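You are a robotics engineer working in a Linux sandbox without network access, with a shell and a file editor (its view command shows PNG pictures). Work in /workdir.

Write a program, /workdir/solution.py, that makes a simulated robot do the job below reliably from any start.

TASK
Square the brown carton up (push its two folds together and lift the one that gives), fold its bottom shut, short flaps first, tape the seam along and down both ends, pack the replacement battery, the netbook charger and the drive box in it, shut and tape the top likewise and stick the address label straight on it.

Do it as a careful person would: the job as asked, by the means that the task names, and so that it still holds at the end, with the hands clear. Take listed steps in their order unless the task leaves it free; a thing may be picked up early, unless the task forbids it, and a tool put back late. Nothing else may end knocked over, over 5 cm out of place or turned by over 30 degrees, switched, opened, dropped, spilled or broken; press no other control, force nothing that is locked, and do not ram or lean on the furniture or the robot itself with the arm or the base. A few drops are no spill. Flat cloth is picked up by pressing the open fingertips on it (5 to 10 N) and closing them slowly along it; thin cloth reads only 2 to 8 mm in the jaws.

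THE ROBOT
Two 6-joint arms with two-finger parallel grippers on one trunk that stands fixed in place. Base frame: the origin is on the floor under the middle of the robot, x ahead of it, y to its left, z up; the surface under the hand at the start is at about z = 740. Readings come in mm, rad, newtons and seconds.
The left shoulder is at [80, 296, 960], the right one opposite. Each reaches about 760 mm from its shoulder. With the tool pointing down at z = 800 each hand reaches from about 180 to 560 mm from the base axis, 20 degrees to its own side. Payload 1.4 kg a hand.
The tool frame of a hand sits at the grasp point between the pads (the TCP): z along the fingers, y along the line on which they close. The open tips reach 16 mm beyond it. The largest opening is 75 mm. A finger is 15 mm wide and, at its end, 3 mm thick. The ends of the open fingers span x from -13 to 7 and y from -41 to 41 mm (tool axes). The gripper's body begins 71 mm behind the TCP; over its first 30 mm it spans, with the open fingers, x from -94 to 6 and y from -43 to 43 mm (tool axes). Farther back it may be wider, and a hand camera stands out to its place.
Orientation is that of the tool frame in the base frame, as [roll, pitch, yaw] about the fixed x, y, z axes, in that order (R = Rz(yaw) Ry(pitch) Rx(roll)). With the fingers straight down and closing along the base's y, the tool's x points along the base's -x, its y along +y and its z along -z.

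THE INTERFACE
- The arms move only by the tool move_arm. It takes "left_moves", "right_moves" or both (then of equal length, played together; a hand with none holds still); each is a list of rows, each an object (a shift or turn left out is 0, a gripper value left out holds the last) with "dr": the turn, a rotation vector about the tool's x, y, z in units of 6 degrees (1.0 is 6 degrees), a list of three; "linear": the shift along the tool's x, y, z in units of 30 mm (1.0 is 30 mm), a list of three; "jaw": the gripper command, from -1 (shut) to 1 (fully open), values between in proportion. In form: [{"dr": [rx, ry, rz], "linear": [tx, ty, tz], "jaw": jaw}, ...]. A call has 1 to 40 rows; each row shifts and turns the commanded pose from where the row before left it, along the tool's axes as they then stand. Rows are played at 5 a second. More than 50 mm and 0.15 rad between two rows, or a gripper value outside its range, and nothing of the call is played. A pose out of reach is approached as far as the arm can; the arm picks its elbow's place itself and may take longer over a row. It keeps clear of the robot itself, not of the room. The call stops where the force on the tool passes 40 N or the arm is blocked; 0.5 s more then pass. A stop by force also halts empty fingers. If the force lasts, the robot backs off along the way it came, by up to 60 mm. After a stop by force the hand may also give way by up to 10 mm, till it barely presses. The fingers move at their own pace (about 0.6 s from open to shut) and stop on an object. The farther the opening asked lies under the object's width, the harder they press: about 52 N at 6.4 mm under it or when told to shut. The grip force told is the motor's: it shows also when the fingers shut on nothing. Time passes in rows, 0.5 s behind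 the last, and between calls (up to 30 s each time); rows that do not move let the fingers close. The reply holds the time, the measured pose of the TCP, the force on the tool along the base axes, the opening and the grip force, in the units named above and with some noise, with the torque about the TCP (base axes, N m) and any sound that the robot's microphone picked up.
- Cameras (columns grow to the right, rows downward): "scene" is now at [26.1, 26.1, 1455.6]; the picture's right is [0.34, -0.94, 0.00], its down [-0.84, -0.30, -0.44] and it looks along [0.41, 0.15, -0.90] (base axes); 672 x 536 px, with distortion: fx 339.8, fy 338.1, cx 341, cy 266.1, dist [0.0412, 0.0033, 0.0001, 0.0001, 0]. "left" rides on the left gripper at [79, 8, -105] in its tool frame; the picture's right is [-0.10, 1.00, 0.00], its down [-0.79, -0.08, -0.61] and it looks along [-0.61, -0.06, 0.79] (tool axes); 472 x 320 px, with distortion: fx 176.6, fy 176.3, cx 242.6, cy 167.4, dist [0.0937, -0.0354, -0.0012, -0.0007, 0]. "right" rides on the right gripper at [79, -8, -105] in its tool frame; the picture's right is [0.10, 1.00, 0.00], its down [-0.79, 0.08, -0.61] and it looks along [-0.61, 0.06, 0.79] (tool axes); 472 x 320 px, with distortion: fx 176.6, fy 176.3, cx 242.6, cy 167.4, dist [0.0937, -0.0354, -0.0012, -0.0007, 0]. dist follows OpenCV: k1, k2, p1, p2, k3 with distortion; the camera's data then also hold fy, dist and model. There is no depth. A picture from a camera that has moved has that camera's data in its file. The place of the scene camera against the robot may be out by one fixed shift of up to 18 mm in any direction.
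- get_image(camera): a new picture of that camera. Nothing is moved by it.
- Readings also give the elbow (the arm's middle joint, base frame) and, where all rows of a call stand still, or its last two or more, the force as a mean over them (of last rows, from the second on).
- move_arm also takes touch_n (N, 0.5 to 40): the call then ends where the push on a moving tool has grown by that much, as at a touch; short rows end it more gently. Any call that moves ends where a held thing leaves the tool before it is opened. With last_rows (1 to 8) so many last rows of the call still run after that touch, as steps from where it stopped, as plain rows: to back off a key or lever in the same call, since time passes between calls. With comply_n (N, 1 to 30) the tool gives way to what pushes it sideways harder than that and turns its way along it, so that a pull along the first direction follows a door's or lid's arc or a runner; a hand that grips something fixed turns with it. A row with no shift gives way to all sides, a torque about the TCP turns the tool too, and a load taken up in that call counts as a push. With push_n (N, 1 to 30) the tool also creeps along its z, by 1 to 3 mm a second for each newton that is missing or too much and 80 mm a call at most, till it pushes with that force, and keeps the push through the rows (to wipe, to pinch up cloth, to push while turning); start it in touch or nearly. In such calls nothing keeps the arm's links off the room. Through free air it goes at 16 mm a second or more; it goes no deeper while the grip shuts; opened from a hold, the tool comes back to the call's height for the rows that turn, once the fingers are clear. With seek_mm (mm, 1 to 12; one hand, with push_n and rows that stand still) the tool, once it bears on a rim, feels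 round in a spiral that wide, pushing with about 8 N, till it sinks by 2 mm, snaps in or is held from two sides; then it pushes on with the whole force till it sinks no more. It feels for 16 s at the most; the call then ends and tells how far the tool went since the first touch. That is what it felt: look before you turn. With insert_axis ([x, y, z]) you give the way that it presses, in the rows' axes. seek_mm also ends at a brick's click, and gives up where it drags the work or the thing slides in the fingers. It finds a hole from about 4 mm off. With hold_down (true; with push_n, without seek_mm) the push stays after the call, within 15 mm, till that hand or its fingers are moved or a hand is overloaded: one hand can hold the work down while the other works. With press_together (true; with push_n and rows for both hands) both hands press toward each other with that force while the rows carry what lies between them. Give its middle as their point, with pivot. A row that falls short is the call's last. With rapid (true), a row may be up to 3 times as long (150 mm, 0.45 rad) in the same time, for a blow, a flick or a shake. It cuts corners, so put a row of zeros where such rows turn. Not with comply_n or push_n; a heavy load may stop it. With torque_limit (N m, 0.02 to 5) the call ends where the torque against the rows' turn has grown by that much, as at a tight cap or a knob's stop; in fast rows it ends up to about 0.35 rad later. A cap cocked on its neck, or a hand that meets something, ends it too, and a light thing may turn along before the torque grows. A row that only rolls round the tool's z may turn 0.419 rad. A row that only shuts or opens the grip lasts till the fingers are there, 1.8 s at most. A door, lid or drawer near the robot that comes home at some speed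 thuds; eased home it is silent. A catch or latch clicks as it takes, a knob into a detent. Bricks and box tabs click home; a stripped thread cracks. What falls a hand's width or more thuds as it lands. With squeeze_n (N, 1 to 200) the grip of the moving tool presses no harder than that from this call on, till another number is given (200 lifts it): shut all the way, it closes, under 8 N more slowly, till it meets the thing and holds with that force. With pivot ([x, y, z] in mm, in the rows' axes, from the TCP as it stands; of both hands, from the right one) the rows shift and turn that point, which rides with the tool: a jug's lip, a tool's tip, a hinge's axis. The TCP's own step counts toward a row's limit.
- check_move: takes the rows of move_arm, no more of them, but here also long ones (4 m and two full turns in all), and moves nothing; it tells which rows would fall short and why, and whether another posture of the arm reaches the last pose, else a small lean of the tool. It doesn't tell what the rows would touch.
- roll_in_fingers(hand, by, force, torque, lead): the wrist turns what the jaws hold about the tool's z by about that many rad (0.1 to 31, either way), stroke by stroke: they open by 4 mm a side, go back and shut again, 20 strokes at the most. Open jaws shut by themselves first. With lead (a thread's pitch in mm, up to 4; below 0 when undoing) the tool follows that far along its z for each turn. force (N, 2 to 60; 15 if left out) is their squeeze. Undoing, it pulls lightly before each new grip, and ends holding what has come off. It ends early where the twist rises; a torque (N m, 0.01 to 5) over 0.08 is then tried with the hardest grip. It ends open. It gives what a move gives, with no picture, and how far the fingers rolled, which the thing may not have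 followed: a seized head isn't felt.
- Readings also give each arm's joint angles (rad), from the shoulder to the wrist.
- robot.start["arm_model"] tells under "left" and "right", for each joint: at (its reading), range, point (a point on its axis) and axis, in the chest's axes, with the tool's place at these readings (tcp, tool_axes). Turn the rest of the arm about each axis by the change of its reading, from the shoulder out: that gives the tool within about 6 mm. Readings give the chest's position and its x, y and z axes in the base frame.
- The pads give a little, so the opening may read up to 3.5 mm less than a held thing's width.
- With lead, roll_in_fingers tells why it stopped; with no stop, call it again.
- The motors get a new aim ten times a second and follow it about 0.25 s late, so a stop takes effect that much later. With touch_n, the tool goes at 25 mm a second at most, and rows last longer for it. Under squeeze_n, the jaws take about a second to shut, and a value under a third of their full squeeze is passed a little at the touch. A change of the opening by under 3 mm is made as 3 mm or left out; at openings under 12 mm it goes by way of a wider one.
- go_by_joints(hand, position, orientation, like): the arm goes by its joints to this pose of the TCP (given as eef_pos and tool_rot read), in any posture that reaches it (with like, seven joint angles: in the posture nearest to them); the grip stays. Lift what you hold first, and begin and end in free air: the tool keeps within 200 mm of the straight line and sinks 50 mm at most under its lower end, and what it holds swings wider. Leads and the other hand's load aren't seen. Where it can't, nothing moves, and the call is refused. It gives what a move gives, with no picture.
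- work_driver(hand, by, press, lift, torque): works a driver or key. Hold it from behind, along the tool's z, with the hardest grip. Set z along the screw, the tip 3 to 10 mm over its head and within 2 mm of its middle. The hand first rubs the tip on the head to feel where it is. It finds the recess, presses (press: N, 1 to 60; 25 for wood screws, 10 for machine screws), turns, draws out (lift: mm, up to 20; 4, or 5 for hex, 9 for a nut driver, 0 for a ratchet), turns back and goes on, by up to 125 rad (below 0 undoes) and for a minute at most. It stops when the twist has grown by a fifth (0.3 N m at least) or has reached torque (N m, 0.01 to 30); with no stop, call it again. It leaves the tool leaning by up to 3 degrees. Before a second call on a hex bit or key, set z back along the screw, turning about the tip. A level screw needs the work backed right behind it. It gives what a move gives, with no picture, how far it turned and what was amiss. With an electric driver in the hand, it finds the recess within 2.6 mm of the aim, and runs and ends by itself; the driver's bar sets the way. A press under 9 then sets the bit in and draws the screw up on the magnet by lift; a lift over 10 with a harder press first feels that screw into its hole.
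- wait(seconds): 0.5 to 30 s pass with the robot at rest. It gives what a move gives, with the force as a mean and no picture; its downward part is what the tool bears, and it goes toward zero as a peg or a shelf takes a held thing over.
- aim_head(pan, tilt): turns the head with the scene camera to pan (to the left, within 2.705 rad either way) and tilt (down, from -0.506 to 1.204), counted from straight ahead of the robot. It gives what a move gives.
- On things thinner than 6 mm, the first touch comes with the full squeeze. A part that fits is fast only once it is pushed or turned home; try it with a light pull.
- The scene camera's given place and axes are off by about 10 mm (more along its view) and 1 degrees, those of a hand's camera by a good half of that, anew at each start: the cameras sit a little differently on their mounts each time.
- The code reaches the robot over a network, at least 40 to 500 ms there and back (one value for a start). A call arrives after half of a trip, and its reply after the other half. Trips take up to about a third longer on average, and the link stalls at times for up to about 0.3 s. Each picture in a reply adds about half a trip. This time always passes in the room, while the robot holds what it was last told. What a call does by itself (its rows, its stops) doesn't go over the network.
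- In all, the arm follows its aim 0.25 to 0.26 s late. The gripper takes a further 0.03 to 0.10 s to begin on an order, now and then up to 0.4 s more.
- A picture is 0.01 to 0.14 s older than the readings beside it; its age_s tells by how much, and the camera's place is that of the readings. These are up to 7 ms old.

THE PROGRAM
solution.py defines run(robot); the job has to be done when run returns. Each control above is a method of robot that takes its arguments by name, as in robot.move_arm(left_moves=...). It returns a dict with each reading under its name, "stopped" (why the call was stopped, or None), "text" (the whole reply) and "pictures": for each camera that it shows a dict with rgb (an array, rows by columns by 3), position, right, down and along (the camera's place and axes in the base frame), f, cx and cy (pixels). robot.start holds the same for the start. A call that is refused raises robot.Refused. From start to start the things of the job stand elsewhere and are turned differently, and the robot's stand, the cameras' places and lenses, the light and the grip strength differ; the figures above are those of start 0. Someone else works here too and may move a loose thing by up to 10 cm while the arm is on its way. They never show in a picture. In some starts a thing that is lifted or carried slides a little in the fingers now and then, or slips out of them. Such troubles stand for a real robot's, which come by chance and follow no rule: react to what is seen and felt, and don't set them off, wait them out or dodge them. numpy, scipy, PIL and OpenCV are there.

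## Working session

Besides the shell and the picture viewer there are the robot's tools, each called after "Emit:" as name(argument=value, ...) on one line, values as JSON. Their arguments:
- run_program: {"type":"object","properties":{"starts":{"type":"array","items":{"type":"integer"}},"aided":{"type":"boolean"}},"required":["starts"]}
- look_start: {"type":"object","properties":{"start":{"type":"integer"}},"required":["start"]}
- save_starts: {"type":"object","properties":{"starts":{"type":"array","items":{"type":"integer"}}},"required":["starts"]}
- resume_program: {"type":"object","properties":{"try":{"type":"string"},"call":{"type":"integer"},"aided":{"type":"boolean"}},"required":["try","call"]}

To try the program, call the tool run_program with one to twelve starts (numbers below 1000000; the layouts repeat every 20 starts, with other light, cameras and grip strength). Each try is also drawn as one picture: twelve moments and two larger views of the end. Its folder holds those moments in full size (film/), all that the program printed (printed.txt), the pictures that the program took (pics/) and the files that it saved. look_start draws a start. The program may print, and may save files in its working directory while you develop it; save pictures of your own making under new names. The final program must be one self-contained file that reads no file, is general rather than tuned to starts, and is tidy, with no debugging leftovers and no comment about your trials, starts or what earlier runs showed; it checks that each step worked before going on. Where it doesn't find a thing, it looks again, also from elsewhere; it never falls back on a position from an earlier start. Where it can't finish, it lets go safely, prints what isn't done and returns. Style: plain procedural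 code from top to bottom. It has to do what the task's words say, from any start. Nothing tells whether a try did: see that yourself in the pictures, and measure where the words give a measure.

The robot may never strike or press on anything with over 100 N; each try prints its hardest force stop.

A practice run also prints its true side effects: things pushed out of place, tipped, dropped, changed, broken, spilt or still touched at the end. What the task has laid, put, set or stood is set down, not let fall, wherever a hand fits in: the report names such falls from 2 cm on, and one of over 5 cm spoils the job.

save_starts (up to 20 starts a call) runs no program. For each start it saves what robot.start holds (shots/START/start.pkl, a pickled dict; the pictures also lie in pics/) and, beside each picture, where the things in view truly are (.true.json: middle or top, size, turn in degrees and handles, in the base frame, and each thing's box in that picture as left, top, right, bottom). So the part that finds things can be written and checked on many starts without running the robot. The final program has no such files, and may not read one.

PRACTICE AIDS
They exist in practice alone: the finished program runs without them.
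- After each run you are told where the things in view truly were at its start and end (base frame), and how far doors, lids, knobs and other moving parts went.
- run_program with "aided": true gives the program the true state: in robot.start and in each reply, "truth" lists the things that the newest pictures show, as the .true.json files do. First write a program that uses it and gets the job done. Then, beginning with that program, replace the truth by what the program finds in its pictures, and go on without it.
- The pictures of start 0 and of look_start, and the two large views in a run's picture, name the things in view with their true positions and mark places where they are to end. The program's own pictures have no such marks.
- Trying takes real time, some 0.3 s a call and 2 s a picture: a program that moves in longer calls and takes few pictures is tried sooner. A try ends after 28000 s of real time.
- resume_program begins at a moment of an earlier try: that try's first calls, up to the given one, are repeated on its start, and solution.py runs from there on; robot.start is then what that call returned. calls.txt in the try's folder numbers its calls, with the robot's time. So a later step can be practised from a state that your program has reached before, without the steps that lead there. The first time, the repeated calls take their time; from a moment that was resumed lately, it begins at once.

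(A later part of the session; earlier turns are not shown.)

```bash
cd /workdir && cat src/handle.py src/main.py
```

```text
# ---------------------------------------------------------------- finding, sliding and carrying things

def refit(view, thing, widest):
    """Fit a thing to a view, looking for it farther and farther off. Tells the share of its edges that fit."""
    expected, found = thing.state.copy(), []
    spread = vec(12, 12, 8, 0.01, 4, 4, 8, 8, 3)[:len(expected)]
    for reach, turns in ((0, ()), (35, np.arange(-20, 21, 4)), (125, np.arange(-48, 49, 6)), (300, np.arange(-90, 90, 7.5))):
        if reach <= widest and (not found or max(fit for fit, _ in found) < 0.64):
            thing.state = expected.copy()
            if reach:
                search(view, thing, expected[0] + vec(-reach, reach), expected[1] + vec(-reach, reach), expected[2] + turns)
            fit = adjust([view], [thing], [(thing.state, thing.state.copy(), spread)], (8, 5, 3))[0]
            found.append((fit - min(apart(thing.state, expected), 120) / 1500, thing.state))
    fit, thing.state = max(found, key=lambda one: one[0])
    if fit<0.6 or len(found)>1 or not callable(thing.model) and fit<0.7: print('   fit',thing.name,view.camera,*['%.2f'%f for f,_ in found],thing.state)
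    if fit < 0.42:
        thing.state = expected
    return fit


def locate(name, camera="scene"):
    """Find a thing anew, also where it has been moved. Tells how far it lay from where it was thought to be."""
    thing = things[name]
    expected = thing.state.copy()
    if camera == "scene" or refit(look(camera), thing, 125) < 0.42:
        park(*[arm for arm in bot.arms.values() if not len(arm.holds)])
        if refit(look("scene"), thing, 300) < 0.42:
            raise Trouble("the %s is not to be seen" % name)
        if camera != "scene":
            return np.inf
    return apart(thing.state, expected)


def still_there(name):
    """Whether a thing is where it was, as far as it shows past the arms. If not, it is found anew."""
    thing = things[name]
    expected = thing.state.copy()
    refit(look("scene"), thing, 125)
    if apart(thing.state, expected) < 12:
        thing.state = expected
        return True
    locate(name)
    return False


def look_round():
    """See whether things are still where they were, and find those that have been moved or have fallen."""
    park(*bot.arms.values())
    view = look("scene")
    for thing in things.values():
        expected = thing.state.copy()
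        if thing.name == "carton":
            refit(view, thing, 125)
        elif refit(view, thing, 0) > 0.5 or refit(view, thing, 125) < 0.6 or apart(thing.state, expected) < 12:
            thing.state = expected
        else: print('moved',thing.name,expected,thing.state)


def apart(a, b):
    """The distance between two states, with a degree counted as 1.5 mm."""
    return size((a[..., :3] - b[..., :3]) * vec(1, 1, 1.5))


def tip_pose(point, R, at=TIP):
    return point - apply(R, at), R


def backed(pose, by):
    """A pose drawn back along the fingers."""
    return pose[0] - pose[1][..., 2] * by, pose[1]


def raised(pose, by):
    return pose[0] + Z * by, pose[1]


def reach(arm, pose):
    travel(arm, pose)
    settle(arm)


def press(arm, path, push, **options):
    """Follow a path in touch with something."""
    return follow((arm, path, push), learn=False, **options)


def let_off(arm, by):
    """Stop pushing and leave from where the hand has got to."""
    here = pose_of(arm)
    press(arm, [here] * 2 + line(here, (here[0] + by, here[1]), 12), np.zeros(3))


def tools(tilts, turns=30, rolls=30):
    """Tool orientations at these angles from straight down, leaning to all sides and rolled all ways."""
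    return np.array([turn(Z, az) @ turn(-Y, tilt) @ turn(Z, roll) @ tool_axes(-Z, X) for tilt in tilts
                     for az in (range(0, 360, turns) if tilt else (0,)) for roll in range(0, 360, rolls)])


def tilt_of(R):
    return np.degrees(np.arccos(np.clip(-R[..., 2, 2], -1, 1)))


def slide(name, goal, spots, jaw, force=5):
    """Slide a thing to a goal state by pressing the fingertips on one of some spots of its top."""
    thing = things[name]
    flat = thing.model is MODELS[name]
    R = tools((0, 15, 30, 42))
    R = R[np.abs(R[:, 2, 1]) * jaw < 1]
    options = [tip_pose(spot + Z * 7.5 * np.abs(R[:, 2, :1]), R) for spot in spots]
    p, R = (np.concatenate(one) for one in zip(*options))
    for _ in range(3):
        ends = placed(np.array([thing.state[:3], goal[:3]])[:, None], (p, R))
        ease = {side: np.min([ease_of(arm, raised(ends, z), (name, "table"), NOBODY, jaw) for z in (0, 50)], axis=(0, 1)).clip(None, 20) - tilt_of(R) / 8
                for side, arm in bot.arms.items()}
        arm = bot.arms[max(SIDES, key=lambda side: ease[side].max())]
        k = ease[arm.side].argmax()
        if ease[arm.side][k] < -4:
            raise Trouble("the %s is out of reach" % name)
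        park(other(arm))
        arm.jaw = jaw
        reach(arm, raised(placed(thing.state, (p[k], R[k])), 50))
        if locate(name, arm.side) > 25 if flat else not still_there(name):
            continue
        start, end = placed(thing.state, (p[k], R[k])), placed(goal, (p[k], R[k]))
        go(arm, *raised(start, 8), step=10)
        press(arm, line(arm.goal, start, 4) + [start] * 2, -Z * force)
        press(arm, line(start, end, 7), (unit(end[0] - start[0] + 1e-6) / 2 - Z) * force)
        for _ in range(2):
            p_off, R_off = end[0] - pose_of(arm)[0], end[1] @ pose_of(arm)[1].T
            press(arm, line(arm.goal, (arm.goal[0] + p_off * vec(1, 1, 0), turn(Z, np.degrees(rotvec(R_off)[2])) @ arm.goal[1]), 4), arm.push)
        press(arm, [pose_of(arm)] * 2, -Z * force * 0.8)
        let_off(arm, Z * 50)
        thing.state[:3] = goal[:3]; cshow('slid',DBG.aid)
        locate(name, arm.side if flat else "scene")
        if apart(thing.state, goal) < 14:
            break


def item_grips(name, tilts=range(-45, 46, 15), shifts=(0,)):
    """Poses of a hand that holds an item across its width, in the item's frame."""
    flip, tilt, shift = grid_of((1, -1), tilts, shifts).T
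    R = turn(Y, tilt) @ tool_axes(-Z, X * flip[:, None])
    height = 4 + 7.5 * np.abs(R[:, 2, 0]) + max(0, 2 * MODELS[name][0][2][2] - 22)
    return tip_pose(np.c_[shift, 0 * shift, height] + R[:, :, 2] * vec(8, 0, 0), R)


def open_for(name):
    return min(75, 2 * MODELS[name][0][2][1] + 20)


def held_balls(model, grip, spacing=28):
    balls = balls_of(model, spacing)
    return np.c_[(balls[:, :3] - grip[0]) @ grip[1], np.full(len(balls), 2.0)]


def grip_seen(arm, name, grip, cameras):
    """The hand's pose in the frame of what it holds, as some cameras show it: the thing may have slid between the pads."""
    views, (p, R) = [look(camera) for camera in cameras], pose_of(arm)

    def slid(by):
        return shifted(grip, np.r_[grip[1] @ by[:3], grip[1] @ np.radians(by[3:])])

    def model(by):
        at, axes = slid(by)[0], R @ slid(by)[1].T
        return [(p + axes @ (middle - at) - Z * TABLE, axes @ own, *rest) for middle, own, *rest in MODELS[name]]

    thing = SimpleNamespace(model=model, state=np.zeros(9))
    free = [(thing.state, 0, vec(1e-3, 1e-3, 1e-3, 6, 0.7, 5, 0.7, 4, 0.7))] + [(view.nudge, 0, 2 * NUDGE_SPREAD) for view in views]
    fits = adjust(views, [thing], free, (9, 6, 4, 3))
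    print('   in hand',name,cameras,np.round(fits,2),thing.state[3:]); DBG.held=thing
    return slid(thing.state[3:]) if max(fits) > 0.4 else grip


def take(arm, name, grip, jaw, width, squeeze, load):
    """Grip a thing. Tells whether it is in the hand; it is not if it had been moved or the jaws missed it."""
    thing = things[name]
    arm.jaw = jaw
    reach(arm, backed(placed(thing.state, grip), 55))
    if locate(name, arm.side) > 20:
        return False
    pose = placed(thing.state, grip)
    go(arm, *backed(pose, 30), step=10)
    stopped = go(arm, *pose, step=7)
    settle(arm)
    set_jaw(arm, 0, squeeze_n=squeeze)
    print('take',name,arm.side,arm.width)
    if stopped or abs(arm.width - width) > 5:
        set_jaw(arm, jaw)
        go(arm, *backed(pose, 55), step=10, learn=False)
        return False
    arm.holds, arm.load = held_balls(MODELS[name], grip), (load[0], (load[1] - grip[0]) @ grip[1])
    arm.held = SimpleNamespace(name=name, state=things.pop(name).state, grip=grip, jaw=jaw, width=arm.width)
    return True


def set_down(arm, pose, jaw):
    """Lower what the hand holds from a little above a pose till it rests, and open the jaws."""
    go(arm, *raised(pose, 2), step=6, learn=False)
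    arm.load = None
    press(arm, [raised(pose, 1), pose, pose], np.zeros(3))
    arm.held, arm.holds = None, ()
    set_jaw(arm, jaw)


def put_down(arm, goal):
    """Lay what the hand holds on the table."""
    held = arm.held
    travel(arm, raised(placed(goal, held.grip), 40))
    pose = placed(goal, grip_seen(arm, held.name, held.grip, (arm.side,)))
    go(arm, *raised(pose, 20), step=8)
    settle(arm)
    set_down(arm, pose, held.jaw)
    new_thing(held.name, *goal)
    go(arm, *backed(pose, 55), step=10)
    locate(held.name, arm.side); tshow(held.name)


WEIGHTS = {"battery": 3.0, "charger": 1.8, "drive box": 1.3}


def take_item(arm, name, grip):
    half = MODELS[name][0][2]
    return take(arm, name, grip, open_for(name), 2 * half[1] - 1, 14 if name == "drive box" else 35, (WEIGHTS[name], Z * half[2]))


def grip_ease(arm, name, states, grips):
    """The ease of each grip on an item in each state."""
    poses = placed(states[:, None], grips)
    return np.minimum(*[ease_of(arm, pose, ("table",), NOBODY, open_for(name), (name,)) for pose in (poses, backed(poses, 55))])


def fetch_nearer(name):
    """Slide an item that no grip reaches to where one does."""
    now, balls = things[name].state, balls_of(MODELS[name])
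    states = now + grid_of(range(-135, 76, 15), range(-75, 76, 15), (0,))
    ease = np.min([np.max([grip_ease(arm, name, states, item_grips(name)).max(1) for arm in bot.arms.values()], axis=0),
                   on_table(placed_balls(states, balls)).min(1) + 20] + [
                   gaps(placed_balls(on_way, balls), skip=(name, "table")).min(1) + 5 for on_way in (states, (states + now) / 2)], axis=0)
    slide(name, states[np.argmax(np.minimum(ease, 20) - apart(states, now) / 20)], [Z * 2 * MODELS[name][0][2][2]], 0)


def hindrance(name, states):
    """How much an item lies in the way of later steps, for each of its states."""
    return sum(np.clip(5 - item_gap(name, states, zone) / 9, 0, 5) for zone in bot.needed)


def move_item(name, zone, handy=None):
    """Put an item down outside a zone; if there is room, also off the places needed later and where it is handy for packing.

    With handy, some grips, it goes where the left hand can take it by one of these, or else at all."""
    grips, balls = item_grips(name), balls_of(MODELS[name], 50)
    for _ in range(5):
        now = things[name].state
        states = grid_of(range(int(bot.table[0]) + 20, 580, 25), range(int(bot.table[1]) - 25, -400, -25), now[2] + np.arange(-90, 91, 22.5))
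        spread = placed_balls(states, balls)
        room = gaps(spread, skip=(name, "table")).min(1)
        keep = (room > 20) & (on_table(spread).min(1) > -12) & (item_gap(name, states, zone) > 20)
        states, cost = states[keep], (apart(states, now) / 100 + np.clip(50 - room, 0, 30) / 6)[keep]
        if not handy:
            cost += hindrance(name, states)
        states, cost = (a[np.argsort(cost)[:1200]] for a in (states, cost))
        for some, price in ((handy or bot.packing_grips[name], 40 if handy else 5), (grips, 40 if handy else 8)):
            cost += (grip_ease(bot.arms["left"], name, states, some).max(1) < 10) * price
        options = []
        for arm in bot.arms.values():
            here = np.minimum(grip_ease(arm, name, now[None], grips)[0], 18)
            if here.max() > 2 and len(states):
                some = picked(grips, here > 2)
                ease = np.minimum(grip_ease(arm, name, states, some), here[here > 2])
                score = ease * 0.7 - 100 * (ease < 2) - cost[:, None] - tilt_of(some[1]) / 12
                i, k = np.unravel_index(score.argmax(), score.shape)
                options.append((score[i, k], arm, picked(some, k), states[i]))
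        if not options:
            print('fetch',name,now,len(states))
            fetch_nearer(name)
            continue
        score, arm, grip, goal = max(options, key=lambda option: option[0])
        print('move',name,round(score),arm.side,now.round(),goal.round(),tilt_of(grip[1]).round())
        if score < -70:
            raise Trouble("no room for the " + name)
        park(other(arm))
        if take_item(arm, name, grip):
            go(arm, *raised(arm.goal, 45), step=10)
            put_down(arm, goal)
            return
    raise Trouble("the %s could not be moved" % name)


def item_gap(name, states, zone):
    """How far an item lies from the low balls of a zone, for each of its states."""
    low = zone[zone[:, 2] - zone[:, 3] < TABLE + 45]
    cells = np.unique((low[:, :2] / 14).round(), axis=0) * 14
    origin, axes = frame_of(states)
    x, y = np.moveaxis(np.abs((cells - origin[:, None, :2]) @ axes[:, :2, :2]) - MODELS[name][0][2][:2], -1, 0)
    return corner_gap(x, y).min(1)


def clear(zone):
    """Move the items out of a zone."""
    for name in ITEMS:
        if name in things and item_gap(name, things[name].state[None], zone)[0] < 10:
            move_item(name, zone)

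# ---------------------------------------------------------------- the job

def plan_places():
    """Choose the places for the work as if the items were not there; they are moved out of the way."""
    real = dict(things)
    for name in ITEMS:
        del things[name]
    bot.work, bot.grip = work_place()
    squaring, gun = squaring_place(), new_thing("gun", *ready_place())
    tipping, packing = tipping_place(bot.work), packing_place()
    bot.packing_grips = packing_grips(packing)
    bot.needed = [placed_balls(squaring, squaring_space()), placed_balls(tipping, tipping_space()), balls_of(parts_of(gun)),
                  swept(squaring, facing(squaring, bot.work), (120, 125, 30)), swept(bot.work, facing(bot.work, tipping), (130, 90, 30)),
                  swept(on_its_side(tipping), facing(tipping, packing), (120, 125, 30)), swept(packing, facing(packing, bot.work), (113, 73, 30))]
    things.update(real)


def make_room():
    """Move the items that lie where the carton will be needed, while all are still easy to get at."""
    for name in sorted(ITEMS, key=lambda name: -things[name].state[1]):
        if min(item_gap(name, things[name].state[None], zone)[0] for zone in bot.needed) < 10:
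            move_item(name, bot.needed[0])


def square_up():
    for force in (21, 25, 28):
        if things["carton"].model is not MODELS["carton"]:
            return
        place = squaring_place()
        clear(placed_balls(place, squaring_space()))
        if apart(place, things["carton"].state) > 0:
            slide("carton", place, [vec(x, y, 9) for x in (0, 70, 140) for y in (-25, 25)], 75)
        opened = open_carton(force)
        locate("carton")
        if opened:
            return
    raise Trouble("the carton does not open")


def stand_on_end():
    carton = things["carton"]
    if carton.model is lying and not stand_up(bot.work if carton.state[3] > 120 else packing_place()):
        raise Trouble("the jaws missed the carton's flap")
    locate("carton")


def shut_short_flaps():
    if not fold_short_flaps():
        raise Trouble("a short flap did not go down")


def shut_long_flaps():
    if not fold_long_flaps():
        raise Trouble("a long flap did not go down")


def ready_the_gun():
    bot.home = turn_gun(ready_place())


def put_the_gun_back():
    turn_gun(bot.home)


STEPS = (("plan the work", plan_places), ("make room", make_room), ("square the carton up", square_up), ("stand it bottom up", stand_on_end),
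         ("fold the bottom's short flaps", shut_short_flaps), ("fold the bottom's long flaps", shut_long_flaps),
         ("lay the tape gun ready", ready_the_gun), ("tape the bottom", tape), ("tip the carton over", tip_over),
         ("stand it upright", stand_on_end), ("pack it", pack), ("fold the top's short flaps", shut_short_flaps),
         ("fold the top's long flaps", shut_long_flaps), ("tape the top", tape), ("put the tape gun back", put_the_gun_back),
         ("stick the label on", label))


def let_go():
    """Bring both hands clear, after putting what they hold back where it came from."""
    for arm in bot.arms.values():
        arm.point = TIP
        if not arm.held and arm.jaw < 5 and 0.5 < arm.width < 9:
            set_jaw(arm, 20)
        here = pose_of(arm)
        if gaps(body(arm, arm.q)).min() < 20:
            let_off(arm, Z * 35 - here[1][:, 2] * 25)
        arm.holds = arm.holds if arm.held else ()
    for arm in sorted(bot.arms.values(), key=lambda arm: bool(arm.held)):
        if arm.held:
            put_down(arm, arm.held.state)
        park(arm)


def attempt(step):
    """Do a step, from a fresh look at the table, and try it again if it goes wrong. Tells whether it is done."""
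    for _ in range(3):
        try:
            look_round()
            step()
            return True
        except (Trouble, bot.robot.Refused) as trouble:
            print("Trouble:", trouble)
        with suppress(Trouble, bot.robot.Refused):
            let_go()
    return False


def run(robot):
    connect(robot)
    try:
        survey()
    except (Trouble, robot.Refused) as trouble:
        print("Nothing is done:", trouble)
        return
    for k, (_, step) in enumerate(STEPS):
        if not attempt(step):
            print("Not done:", "; ".join(name for name, _ in STEPS[k:]))
            return
    print("The carton is packed, taped and labelled.")
```

```bash
cd /workdir && cat src/square.py src/debug.py
```

```text
# ---------------------------------------------------------------- squaring the carton up and standing it on end
# In the frame of the flat or lying carton, x runs from its left fold to its right one and the flaps to be shut next
# point along -y.

CAMERA_NEAR = tool_axes(-Z, -Y)
FOLD_JAW = 50.0
OUTER_TIP = vec(0, -FOLD_JAW / 2, 16)       # the finger that bears on the right fold


def at_left_fold(x, z):
    return tip_pose(vec(x - 113, 0, z), turn(Y, -30) @ CAMERA_NEAR)


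def at_right_fold(angle, x=0.0, z=0.0):
    """The right hand at the rising fold, when the end walls stand at an angle."""
    fold = vec(110 + x, 0, z) + 140 * turn(-Y, angle)[:, 0] + np.interp(angle, [0, 90], [0, 3]) * X - np.interp(angle, [20, 90], [0, 4]) * Z
    return tip_pose(fold, turn(Y, np.interp(angle, [20, 90], [18, 3])) @ CAMERA_NEAR, OUTER_TIP)


def pinching(camera_side, hinge, angle):
    """The hand that holds a long flap whose hinge is at a place, with the fingers at an angle down from +y."""
    return backed((hinge, turn(X, -angle) @ tool_axes(Y, X * camera_side)), 35)


def fork_poses(camera_side, rim):
    """The hand before the lying carton's upper flap, with its jaws round it, closing as the carton tilts, and high up."""
    R = pinching(camera_side, Z, 50)[1]

    def at_edge(jaw):
        """The flap's edge rests on the lower pad, and the carton tilts about its far end as the jaws bend the flap."""
        bend = 50 - np.degrees(np.arctan(max(jaw - 3, 0) / 41))
        hinge = Y * (rim - HALF[2]) + turn(X, -0.9 * max(bend - 15, 0)) @ vec(0, -rim, 144.5)
        return hinge + turn(X, -max(bend, 0)) @ vec(0, -FLAP, -1.5) + turn(X, -50) @ vec(0, 25, jaw / 2), R

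    around = raised(at_edge(51), 3)
    return [backed((around[0] - turn(X, -50) @ Z * 13, R), 50), around] + [at_edge(jaw) for jaw in np.linspace(32, 0, 10)] + [
        pinching(camera_side, vec(0, 40, np.hypot(rim, 146) + 30), 56)]


def landing_poses(camera_side, rim):
    """The hand that sets the hanging carton on an edge, lets it come upright about this edge and leaves, in its frame then."""
    arc = [pinching(camera_side, vec(0, -73, 0) + turn(X, 90 - angle) @ vec(0, 144.5, rim), 77) for angle in np.linspace(65, 90, 9)]
    arc = [(p + vec(0, 1.2, 0.5) * k, R) for k, (p, R) in enumerate(arc)]
    return [raised(arc[0], 34)] + arc + [(arc[-1][0] + Z * 42, turn(X, 12) @ arc[-1][1])]


def least_ease(arm, states, poses, jaw, touching=("table",), without=()):
    """The least ease of poses in the carton's frame, for each of its states. The carton and the items don't count."""
    return ease_of(arm, placed(states[:, None], stacked(poses)), touching, NOBODY, jaw, ITEMS + ("carton",) + without).min(1)


def room_for(states, balls):
    """How clear balls in the carton's frame are of what can't be moved, and how many items they meet, for each state."""
    balls = placed_balls(states, balls)
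    return (gaps(balls, skip=ITEMS + ("carton", "table")).min(1),
            sum((thing_gap(balls, things[name]).min(1) < 12 for name in ITEMS if name in things), np.zeros(len(states))))


def squaring_space():
    sides = [part((-135, 0, 30), (25, 25, 30), CARD), part((272, 0, 30), (22, 25, 30), CARD), part((0, 160, 130), (113, 45, 15), CARD)]
    return balls_of(MODELS["carton"][:2] + sides + sum((lying([161, 0, 0, 0, 0, skew]) for skew in (60, 30, 0, -45)), []), 40)


def squaring_place():
    """A place near the flat carton's where it can be squared up and taken by its flap."""
    left, right = bot.arms.values()
    now = things["carton"].state
    states = now + np.vstack([np.zeros(3), grid_of(range(-120, 121, 15), range(-100, 101, 20), range(-24, 25, 12))])
    clear, in_way = room_for(states, squaring_space())
    ease = np.min([clear + 3, 55 + on_table(placed_balls(states, balls_of(MODELS["carton"][:2], 300))).min(1) * (states[:, 0] < now[0]),
                   least_ease(left, states, [at_left_fold(-8, 2)], 0),
                   least_ease(right, states, [at_right_fold(angle, 6, 8) for angle in (0, 45, 90, 138)], FOLD_JAW),
                   6 + np.maximum(least_ease(right, states, fork_poses(1, 161)[1::3], 58), least_ease(left, states, fork_poses(-1, 161)[1::3], 58))],
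                  axis=0)
    score = np.minimum(ease, 14) - 2 * in_way - apart(states, now) / 25 - 3 * (apart(states, now) > 0)
    return states[score.argmax()]


def open_carton(force):
    """Push the folds together and lift the right one, then press the walls over. Tells whether the carton opened."""
    left, right = bot.arms.values()
    carton = things["carton"]
    left.jaw, right.jaw, right.point = 0, FOLD_JAW, OUTER_TIP
    for _ in range(3):
        reach(left, placed(carton.state, at_left_fold(-8, 45)))
        reach(right, placed(carton.state, at_right_fold(0, 8, 45)))
        if locate("carton", "right") < 20:
            break
    state = carton.state.copy()
    along = frame_of(state)[1][:, 0]

    def both(left_pose, right_pose, force=0.0, hold=0):
        ends = placed(state, left_pose), placed(state, right_pose)
        follow(*[(arm, line(arm.goal, end, 4) + [end] * hold, along * force * way)
                 for arm, end, way in zip((left, right), ends, (1, -1))], learn=False, rest=2)

    def height(arm):
        p, R = pose_of(arm)
        return (p + R @ arm.point)[2] - TABLE

    follow((left, line(left.goal, placed(state, at_left_fold(-7, 15)), 10)), (right, line(right.goal, placed(state, at_right_fold(0, 7, 15)), 10)))
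    settle(left, right)
    both(at_left_fold(-7, -7), at_right_fold(0, 7, -8))
    low, high = height(left) + 1.5, height(right) + 8
    both(at_left_fold(-7, low + 3), at_right_fold(0, 7, high + 3))
    both(at_left_fold(-6, low), at_right_fold(0, 6, high))
    settle(left, right, within=1.0)
    for push, lift in ((6, 0), (force - 1, 0), (force, 10), (force, 20)):
        both(at_left_fold(0, low), at_right_fold(0, 0, high + lift), push, 2)
        cshow('lift',DBG.aid)
    last, level = 10, high - 6
    for angle, push, down in ((15, 14, 0), (25, 8, 0), (45, 6, 0), (70, 5, 0), (90, 5, 0.6), (100, 6, 2)):
        way = frame_of(state)[1] @ unit(unit(-220 * X - 140 * turn(-Y, angle)[:, 0]) - Z * down)
        path = [placed(state, at_right_fold(a, 0, level)) for a in np.arange(last + 2.5, angle + 1, 2.5)]
        follow((left, [left.goal] * len(path), -along * push * (way @ along)), (right, path, way * push), learn=False)
        last = angle
        cshow('th%d'%angle,DBG.aid); brief(right); brief(left)
        if angle == 45 and abs((pose_of(right)[0] - right.goal[0] - pose_of(left)[0] + left.goal[0]) @ along) > 25:
            follow(*[(arm, [pose_of(arm)] * 3, np.zeros(3)) for arm in (left, right)], learn=False)
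            go(right, *placed(state, at_right_fold(0, 5, high)), step=6, learn=False)
            for arm, way in ((right, along), (left, -along)):
                let_off(arm, way * 12 + Z * 45)
            return False
    let_off(left, -along * 25 + Z * 40)
    go(left, left.goal[0] - along * 90 + Z * 70 - X * 40)
    press(right, [placed(state, at_right_fold(a, 0, level)) for a in np.arange(102.5, 139, 2.5)], -Z * 5)
    cshow('over',DBG.aid); brief(right)
    call("wait", seconds=3)
    press(right, [placed(state, at_right_fold(a, 0, level)) for a in np.arange(135, 92, -2.5)], -Z)
    let_off(right, along * 15 + Z * 50)
    right.point = TIP
    new_thing("carton", *state, 161, 0, 0, 0, 0, 0, model=lying)
    return True


def states_between(a, b, step=8.0):
    return a[:3] + (b[:3] - a[:3]) * np.r_[0, eased(int(apart(a, b) / step) + 2)][:, None]


def swept(a, b, half):
    """Balls all over the room that a box on the table takes up on its way from one state to another."""
    return placed_balls(states_between(a, b, 30), balls_of([part(Z * half[2], half, CARD)])).reshape(-1, 4)


def facing(state, goal):
    """The goal, turned by half turns to lie as near as can be to a state."""
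    return np.concatenate([goal[:2] + 0 * state[..., :2], state[..., 2:3] + (goal[2] - state[..., 2:3] + 90) % 180 - 90], -1)


def landing(state, rim, wish):
    """How and where the lying carton is best stood up, near a wished state: ease, arm, side of its camera, state."""
    ends = np.vstack([grid_of(range(290, 451, 20), range(-140, 221, 20), 15 * (round(state[2] / 15) + np.arange(-8, 9))), facing(state, wish)])
    footprint = balls_of([part(Z * 30, (113, 73, 30), CARD)], 60)
    room, in_way = room_for(ends, footprint)
    room = np.minimum(room, on_table(placed_balls(ends, footprint)).min(1) - 5)
    room = np.minimum(room, room_for((ends + state) / 2, balls_of([part(Z * 60, (113, 100, 35), CARD)], 60))[0])
    room = np.minimum(room, box_gap(placed_balls(ends, np.array([(-113, -135, 150, 0), (113, -135, 150, 0)])), CHEST).min(1))
    if rim > 120:
        room = np.minimum(room, folding_ease(ends, rim) - 3)
    cost = apart(ends, facing(ends, wish)) / (80 if rim > 120 else 12) + np.abs(ends[:, 2] - state[2]) / 60 + in_way
    options = []
    for arm in bot.arms.values():
        for camera_side in (1, -1):
            poses = landing_poses(camera_side, rim)
            ease = np.minimum(room, least_ease(arm, state[None], fork_poses(camera_side, rim), 58) + 8)
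            ease = np.minimum(ease, least_ease(arm, ends, poses[::3], 42))
            ease = np.minimum(ease, least_ease(arm, (ends + state) / 2, poses[:1], 3))
            score = np.minimum(ease, 12) - cost
            options.append((score.max(), ease[score.argmax()], arm, camera_side, ends[score.argmax()]))
    return max(options, key=lambda option: option[0])[1:]


def forking_place():
    """A place near the lying carton's where its upper flap is in easy reach."""
    now = things["carton"].state
    states = now[:3] + grid_of(range(-120, 121, 20), range(-120, 121, 20), range(-45, 46, 15))
    ease = np.max([least_ease(arm, states, fork_poses(camera_side, now[3])[::3], 58) for arm in bot.arms.values() for camera_side in (1, -1)], axis=0)
    ease = np.minimum(ease, room_for(states, balls_of(lying(now[3:]), 60))[0])
    return states[np.argmax(np.minimum(ease, 12) - apart(states, now) / 25)]


def with_jaws(arm, path, first, last):
    """Follow a path while the jaws go from one width to another, and go on if the flap rattles between them."""
    widths, done = np.linspace(first, last, len(path)), 0
    arm.jaw = last
    for _ in range(6):
        if not follow((arm, path[done:]), ramp=widths[done], learn=False, rest=2, squeeze_n=200):
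            break
        done = max(done, np.argmin([size(p - arm.goal[0]) for p, _ in path]))
    if DBG.aid: flapshow(arm)


def stand_up(wish):
    """Take the lying carton by its upper flap and stand it with this flap on top. Tells whether it worked."""
    carton = things["carton"]
    rim = carton.state[3]
    for _ in range(4):
        ease, arm, camera_side, end = landing(carton.state[:3], rim, wish)
        print('landing',ease,arm.side,camera_side,end)
        if ease < 2:
            slide("carton", forking_place(), [vec(x, 0, 146) for x in (-40, 0, 40)], 75, 3)
            continue
        clear(swept(carton.state, end, (120, 125, 30)))
        park(other(arm))
        arm.jaw = 60
        reach(arm, placed(carton.state, fork_poses(camera_side, rim)[0]))
        if still_there("carton"):
            break
    else:
        raise Trouble("the lying carton's flap is out of reach")
    state = carton.state[:3] + np.r_[frame_of(carton.state)[1][:2, 0] * 143 * np.sin(np.radians(carton.state[8])), 0]
    before, around, *closing, high = [placed(state, pose) for pose in fork_poses(camera_side, rim)]
    above, *arc, away = [placed(end, pose) for pose in landing_poses(camera_side, rim)]
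    before = raised(before, -np.clip(carton.state[7], 0, 20))
    go(arm, *before, step=8)
    settle(arm, within=4)
    follow((arm, line(before, backed(before, -22), 8) + line(backed(before, -22), around, 6)))
    settle(arm)
    with_jaws(arm, line(around, closing[0], 3), 60, 32)
    with_jaws(arm, closing, 32, 0)
    cshow('shut',DBG.aid); print(arm.width)
    if not 1 < arm.width < 8:
        with_jaws(arm, closing[::-1] + [around], 0, 60)
        go(arm, *backed(around, 50), step=8)
        return False
    go(arm, *high, step=6)
    go(arm, *above, step=10)
    settle(arm)
    cshow('hang',DBG.aid)
    go(arm, *arc[0], step=6, learn=False)
    cshow('touch',DBG.aid); brief(arm)
    with_jaws(arm, arc, 8, 42)
    cshow('down',DBG.aid); brief(arm)
    go(arm, *away, step=10)
    new_thing("carton", *end, rim, 0, 0, 0, 0, 0, model=standing)
    return True

import pickle,os,copy,time
np.set_printoptions(precision=1,suppress=True,linewidth=170)
DBG=SimpleNamespace(T={},n=0,aid=False)
NAMES={'battery':'replacement battery','charger':'netbook charger','drive box':'drive box','feeder':'label feeder','gun':'red tape gun','leaflet':'carton leaflet','carton':'brown carton'}
_call=call
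_print=print
LOG=open('log.txt','a',buffering=1)
def print(*a):
    _print(*a,file=LOG)
    if str(a[0]).startswith(('Trouble','Not','The carton')) or getattr(DBG,'loud',0): _print(DBG.n,*a)
def steps_from(k,last=99):
    for i,(name,step) in list(enumerate(STEPS))[k:last+1]:
        print('=====',i,name,'t',bot.reply.get('clock'))
        if not attempt(step): return print('Not done',i,name)
        cshow('done',DBG.aid); checkpoint(str(i+1))
    print('The carton is done')
def whole(robot):
    connect(robot); DBG.aid='truth' in robot.start
    for t in robot.start.get('truth') or []: DBG.T[t['name']]=t
    survey(); errs(); print(bot.table,{n:t.state.round() for n,t in things.items()}); checkpoint('survey'); steps_from(0)
def call(name,**args):
    r=_call(name,**args); DBG.n+=1
    for t in r.get('truth') or []: DBG.T[t['name']]=t
    for k in r:
        if k not in bot.robot.start and 'allow a turn' not in k and 'mean' not in k and 'hardest' not in k and k not in('taken','stops so far') and 'stopped in' not in k: print(f'  [{DBG.n}] {k}: {str(r[k])[:160]}')
    if r.get('stopped'): print(f'  [{DBG.n}] STOP',r['stopped'][:200])
    return r
def world(): return dict(arms={h:dict(vars(a)) for h,a in bot.arms.items()},T=DBG.T,n=DBG.n,bot={k:v for k,v in vars(bot).items() if k not in('robot','reply','arms')},
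    things={n:{**vars(t),'model':t.model.__name__ if callable(t.model) else None if t.model is MODELS.get(n) else t.model} for n,t in things.items()})
def set_world(d):
    for h,a in bot.arms.items(): vars(a).update(d['arms'][h])
    vars(bot).update(d['bot']); DBG.T=d['T']; DBG.n=d['n']; things.clear()
    for n,t in d['things'].items(): things[n]=SimpleNamespace(**{**t,'model':globals()[t['model']] if isinstance(t['model'],str) else t['model'] or MODELS.get(n)})
def keep(r,cam,tag):
    p=r['pictures'][cam]; cv2.imwrite(tag+'.png',p['rgb'][:,:,::-1]); pickle.dump(dict(p=p,truth=r.get('truth'),**world()),open(tag+'.pkl','wb'))
def snap(cam,tag): keep(call('get_image',camera=cam),cam,tag)
_view_from=view_from
def view_from(reply,camera):
    if bot.robot and 'stopped' in reply: keep(reply,camera,'v%03d_%s'%(DBG.n,camera))
    return _view_from(reply,camera)
def checkpoint(name,**extra):
    pickle.dump(dict(extra=extra,**world()),open(f'ck_{name}.pkl','wb')); print(f'== checkpoint {name} call {DBG.n}')
def restore(robot,path):
    L,R=connect(robot); d=pickle.load(open('/workdir/runs/'+path+'.pkl','rb')); set_world(d); take_readings(robot.start)
    return L,R,d['extra']
def angles(): return ' '.join('%s:%d'%(''.join(w[0] for w in n.split()[2:]),t['now']) for n,t in sorted(DBG.T.items()) if 'now' in t and abs(t['now'])>2.5 and not n.endswith(('back wall','right wall')) and not ('bottom' in n and t['now']>88))
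def cpose():
    T=DBG.T; f=np.array(T['brown carton']['centre']); b=T['brown carton back wall']; n=-unit(b['axis']); v=f-np.array(b['centre']); v=unit(v-n*(v@n))
    return (f+np.array(b['centre']))/2, np.column_stack([np.cross(v,n),v,n])
def cshow(tag='',fresh=False):
    if fresh: call('get_image',camera='scene')
    if 'brown carton' not in DBG.T: return print(f'#{DBG.n} {tag}')
    c,C=cpose(); t=DBG.T['brown carton']; print(f'#{DBG.n} {tag} c',c.round(),t['yaw'],'n',(C[:,2]*100).round().astype(int),angles())
def tshow(name,tag=''):
    t=DBG.T.get(NAMES[name],{}); print(f'#{DBG.n} {tag} {name} true',t.get('centre'),t.get('yaw'),t.get('tilt'),'mine',things[name].state if name in things else None)
def brief(arm,tag=''):
    p,R=pose_of(arm)
    print(f'   {tag} {arm.side[0]} p',p,'err',p-arm.goal[0],np.degrees(rotvec(R@arm.goal[1].T)),'felt',felt(arm),'F',arm.force.round(),'w',arm.width)
def errs():
    print('  ',*['%s%s'%(n[:3],vec(*(t.state[:2]-DBG.T[NAMES[n]]['centre'][:2]),(t.state[2]-DBG.T[NAMES[n]]['yaw']+90)%180-90).round()) for n,t in things.items() if NAMES.get(n) in DBG.T])
def flapshow(arm):
    call('get_image',camera=arm.side); p,R=pose_of(arm); T=DBG.T
    k='brown carton back bottom flap' if things['carton'].state[3]>120 else min(('brown carton back top flap','brown carton front top flap'),key=lambda n:size(T[n]['centre']-p))
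    print('   jaw',arm.jaw,arm.width,'flap in tool',((T[k]['centre']-p)@R).round(),'err',(p-arm.goal[0]).round(),angles())
def heldshow():
    if not DBG.aid: return
    m=DBG.held.model(DBG.held.state[3:]); A=m[0][1]; o=m[0][0]+Z*TABLE-A@vec(35.4,9,29.4); t=DBG.T.get('red tape gun',{}); print('      centre',o+A@vec(0,0,29),'true',t.get('centre'),'z',A[:,2]*100,'roller',o+A@ROLLER,{k:v for k,v in t.items() if k not in('name','box','centre','size')})
def nearest(arm,name='carton'):
    b=body(arm,arm.q,arm.width,()); g=np.array([box_gap(b,p) for p in parts_of(things[name])]); print('     near',*['b%d/p%d:%d'%(k%g.shape[1],k//g.shape[1],g.flat[k]) for k in np.argsort(g,None)[:4]])
def lshow():
    if 'address label' in DBG.T: print('     label',{k:v for k,v in DBG.T['address label'].items() if k not in('name','box')})
def watch(arm,target,tag,far=230,way=None):
    R=tools((0,20,40,60,75),30,30); mp,ma=MOUNT[arm.side]; ray=R@(ma@unit(vec(0,-.3,1))); p=target-ray*far-R@mp
    e=np.minimum(ease_of(arm,(p,R)),25)+(0 if way is None else 20*ray@unit(way)); k=e.argmax(); travel(arm,(p[k],R[k])); call('wait',seconds=.5); snap(arm.side,tag)
def laidshow(arm,name):
    snap(arm.side,'laid_'+name[:3])
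    if DBG.aid: cshow('out'); t=DBG.T[NAMES[name]]; o,F=frame_of(things['carton'].state); print('   true in carton',(t['centre']-o)@F,t['yaw']-things['carton'].state[2],t.get('tilt'))
LEADS=open('leads.txt','a',buffering=1)
def leadlog(arms,reply):
    for arm in arms:
        aim=arm.aim
        p,R=forward(arm.side,arm.q)[:2]; dr=np.degrees(size(rotvec(R.T@aim[1]))); dp=aim[0]-p
        if size(dp)>60 or reply['stopped']: _print(DBG.n,arm.side[0],'dr %.1f dp %.0f'%(dr,size(dp)),dp.round(),np.degrees(inverse(arm.side,*aim)[0]-arm.q),'F',arm.force.round(),'STOP' if reply['stopped'] else '',file=LEADS)
```

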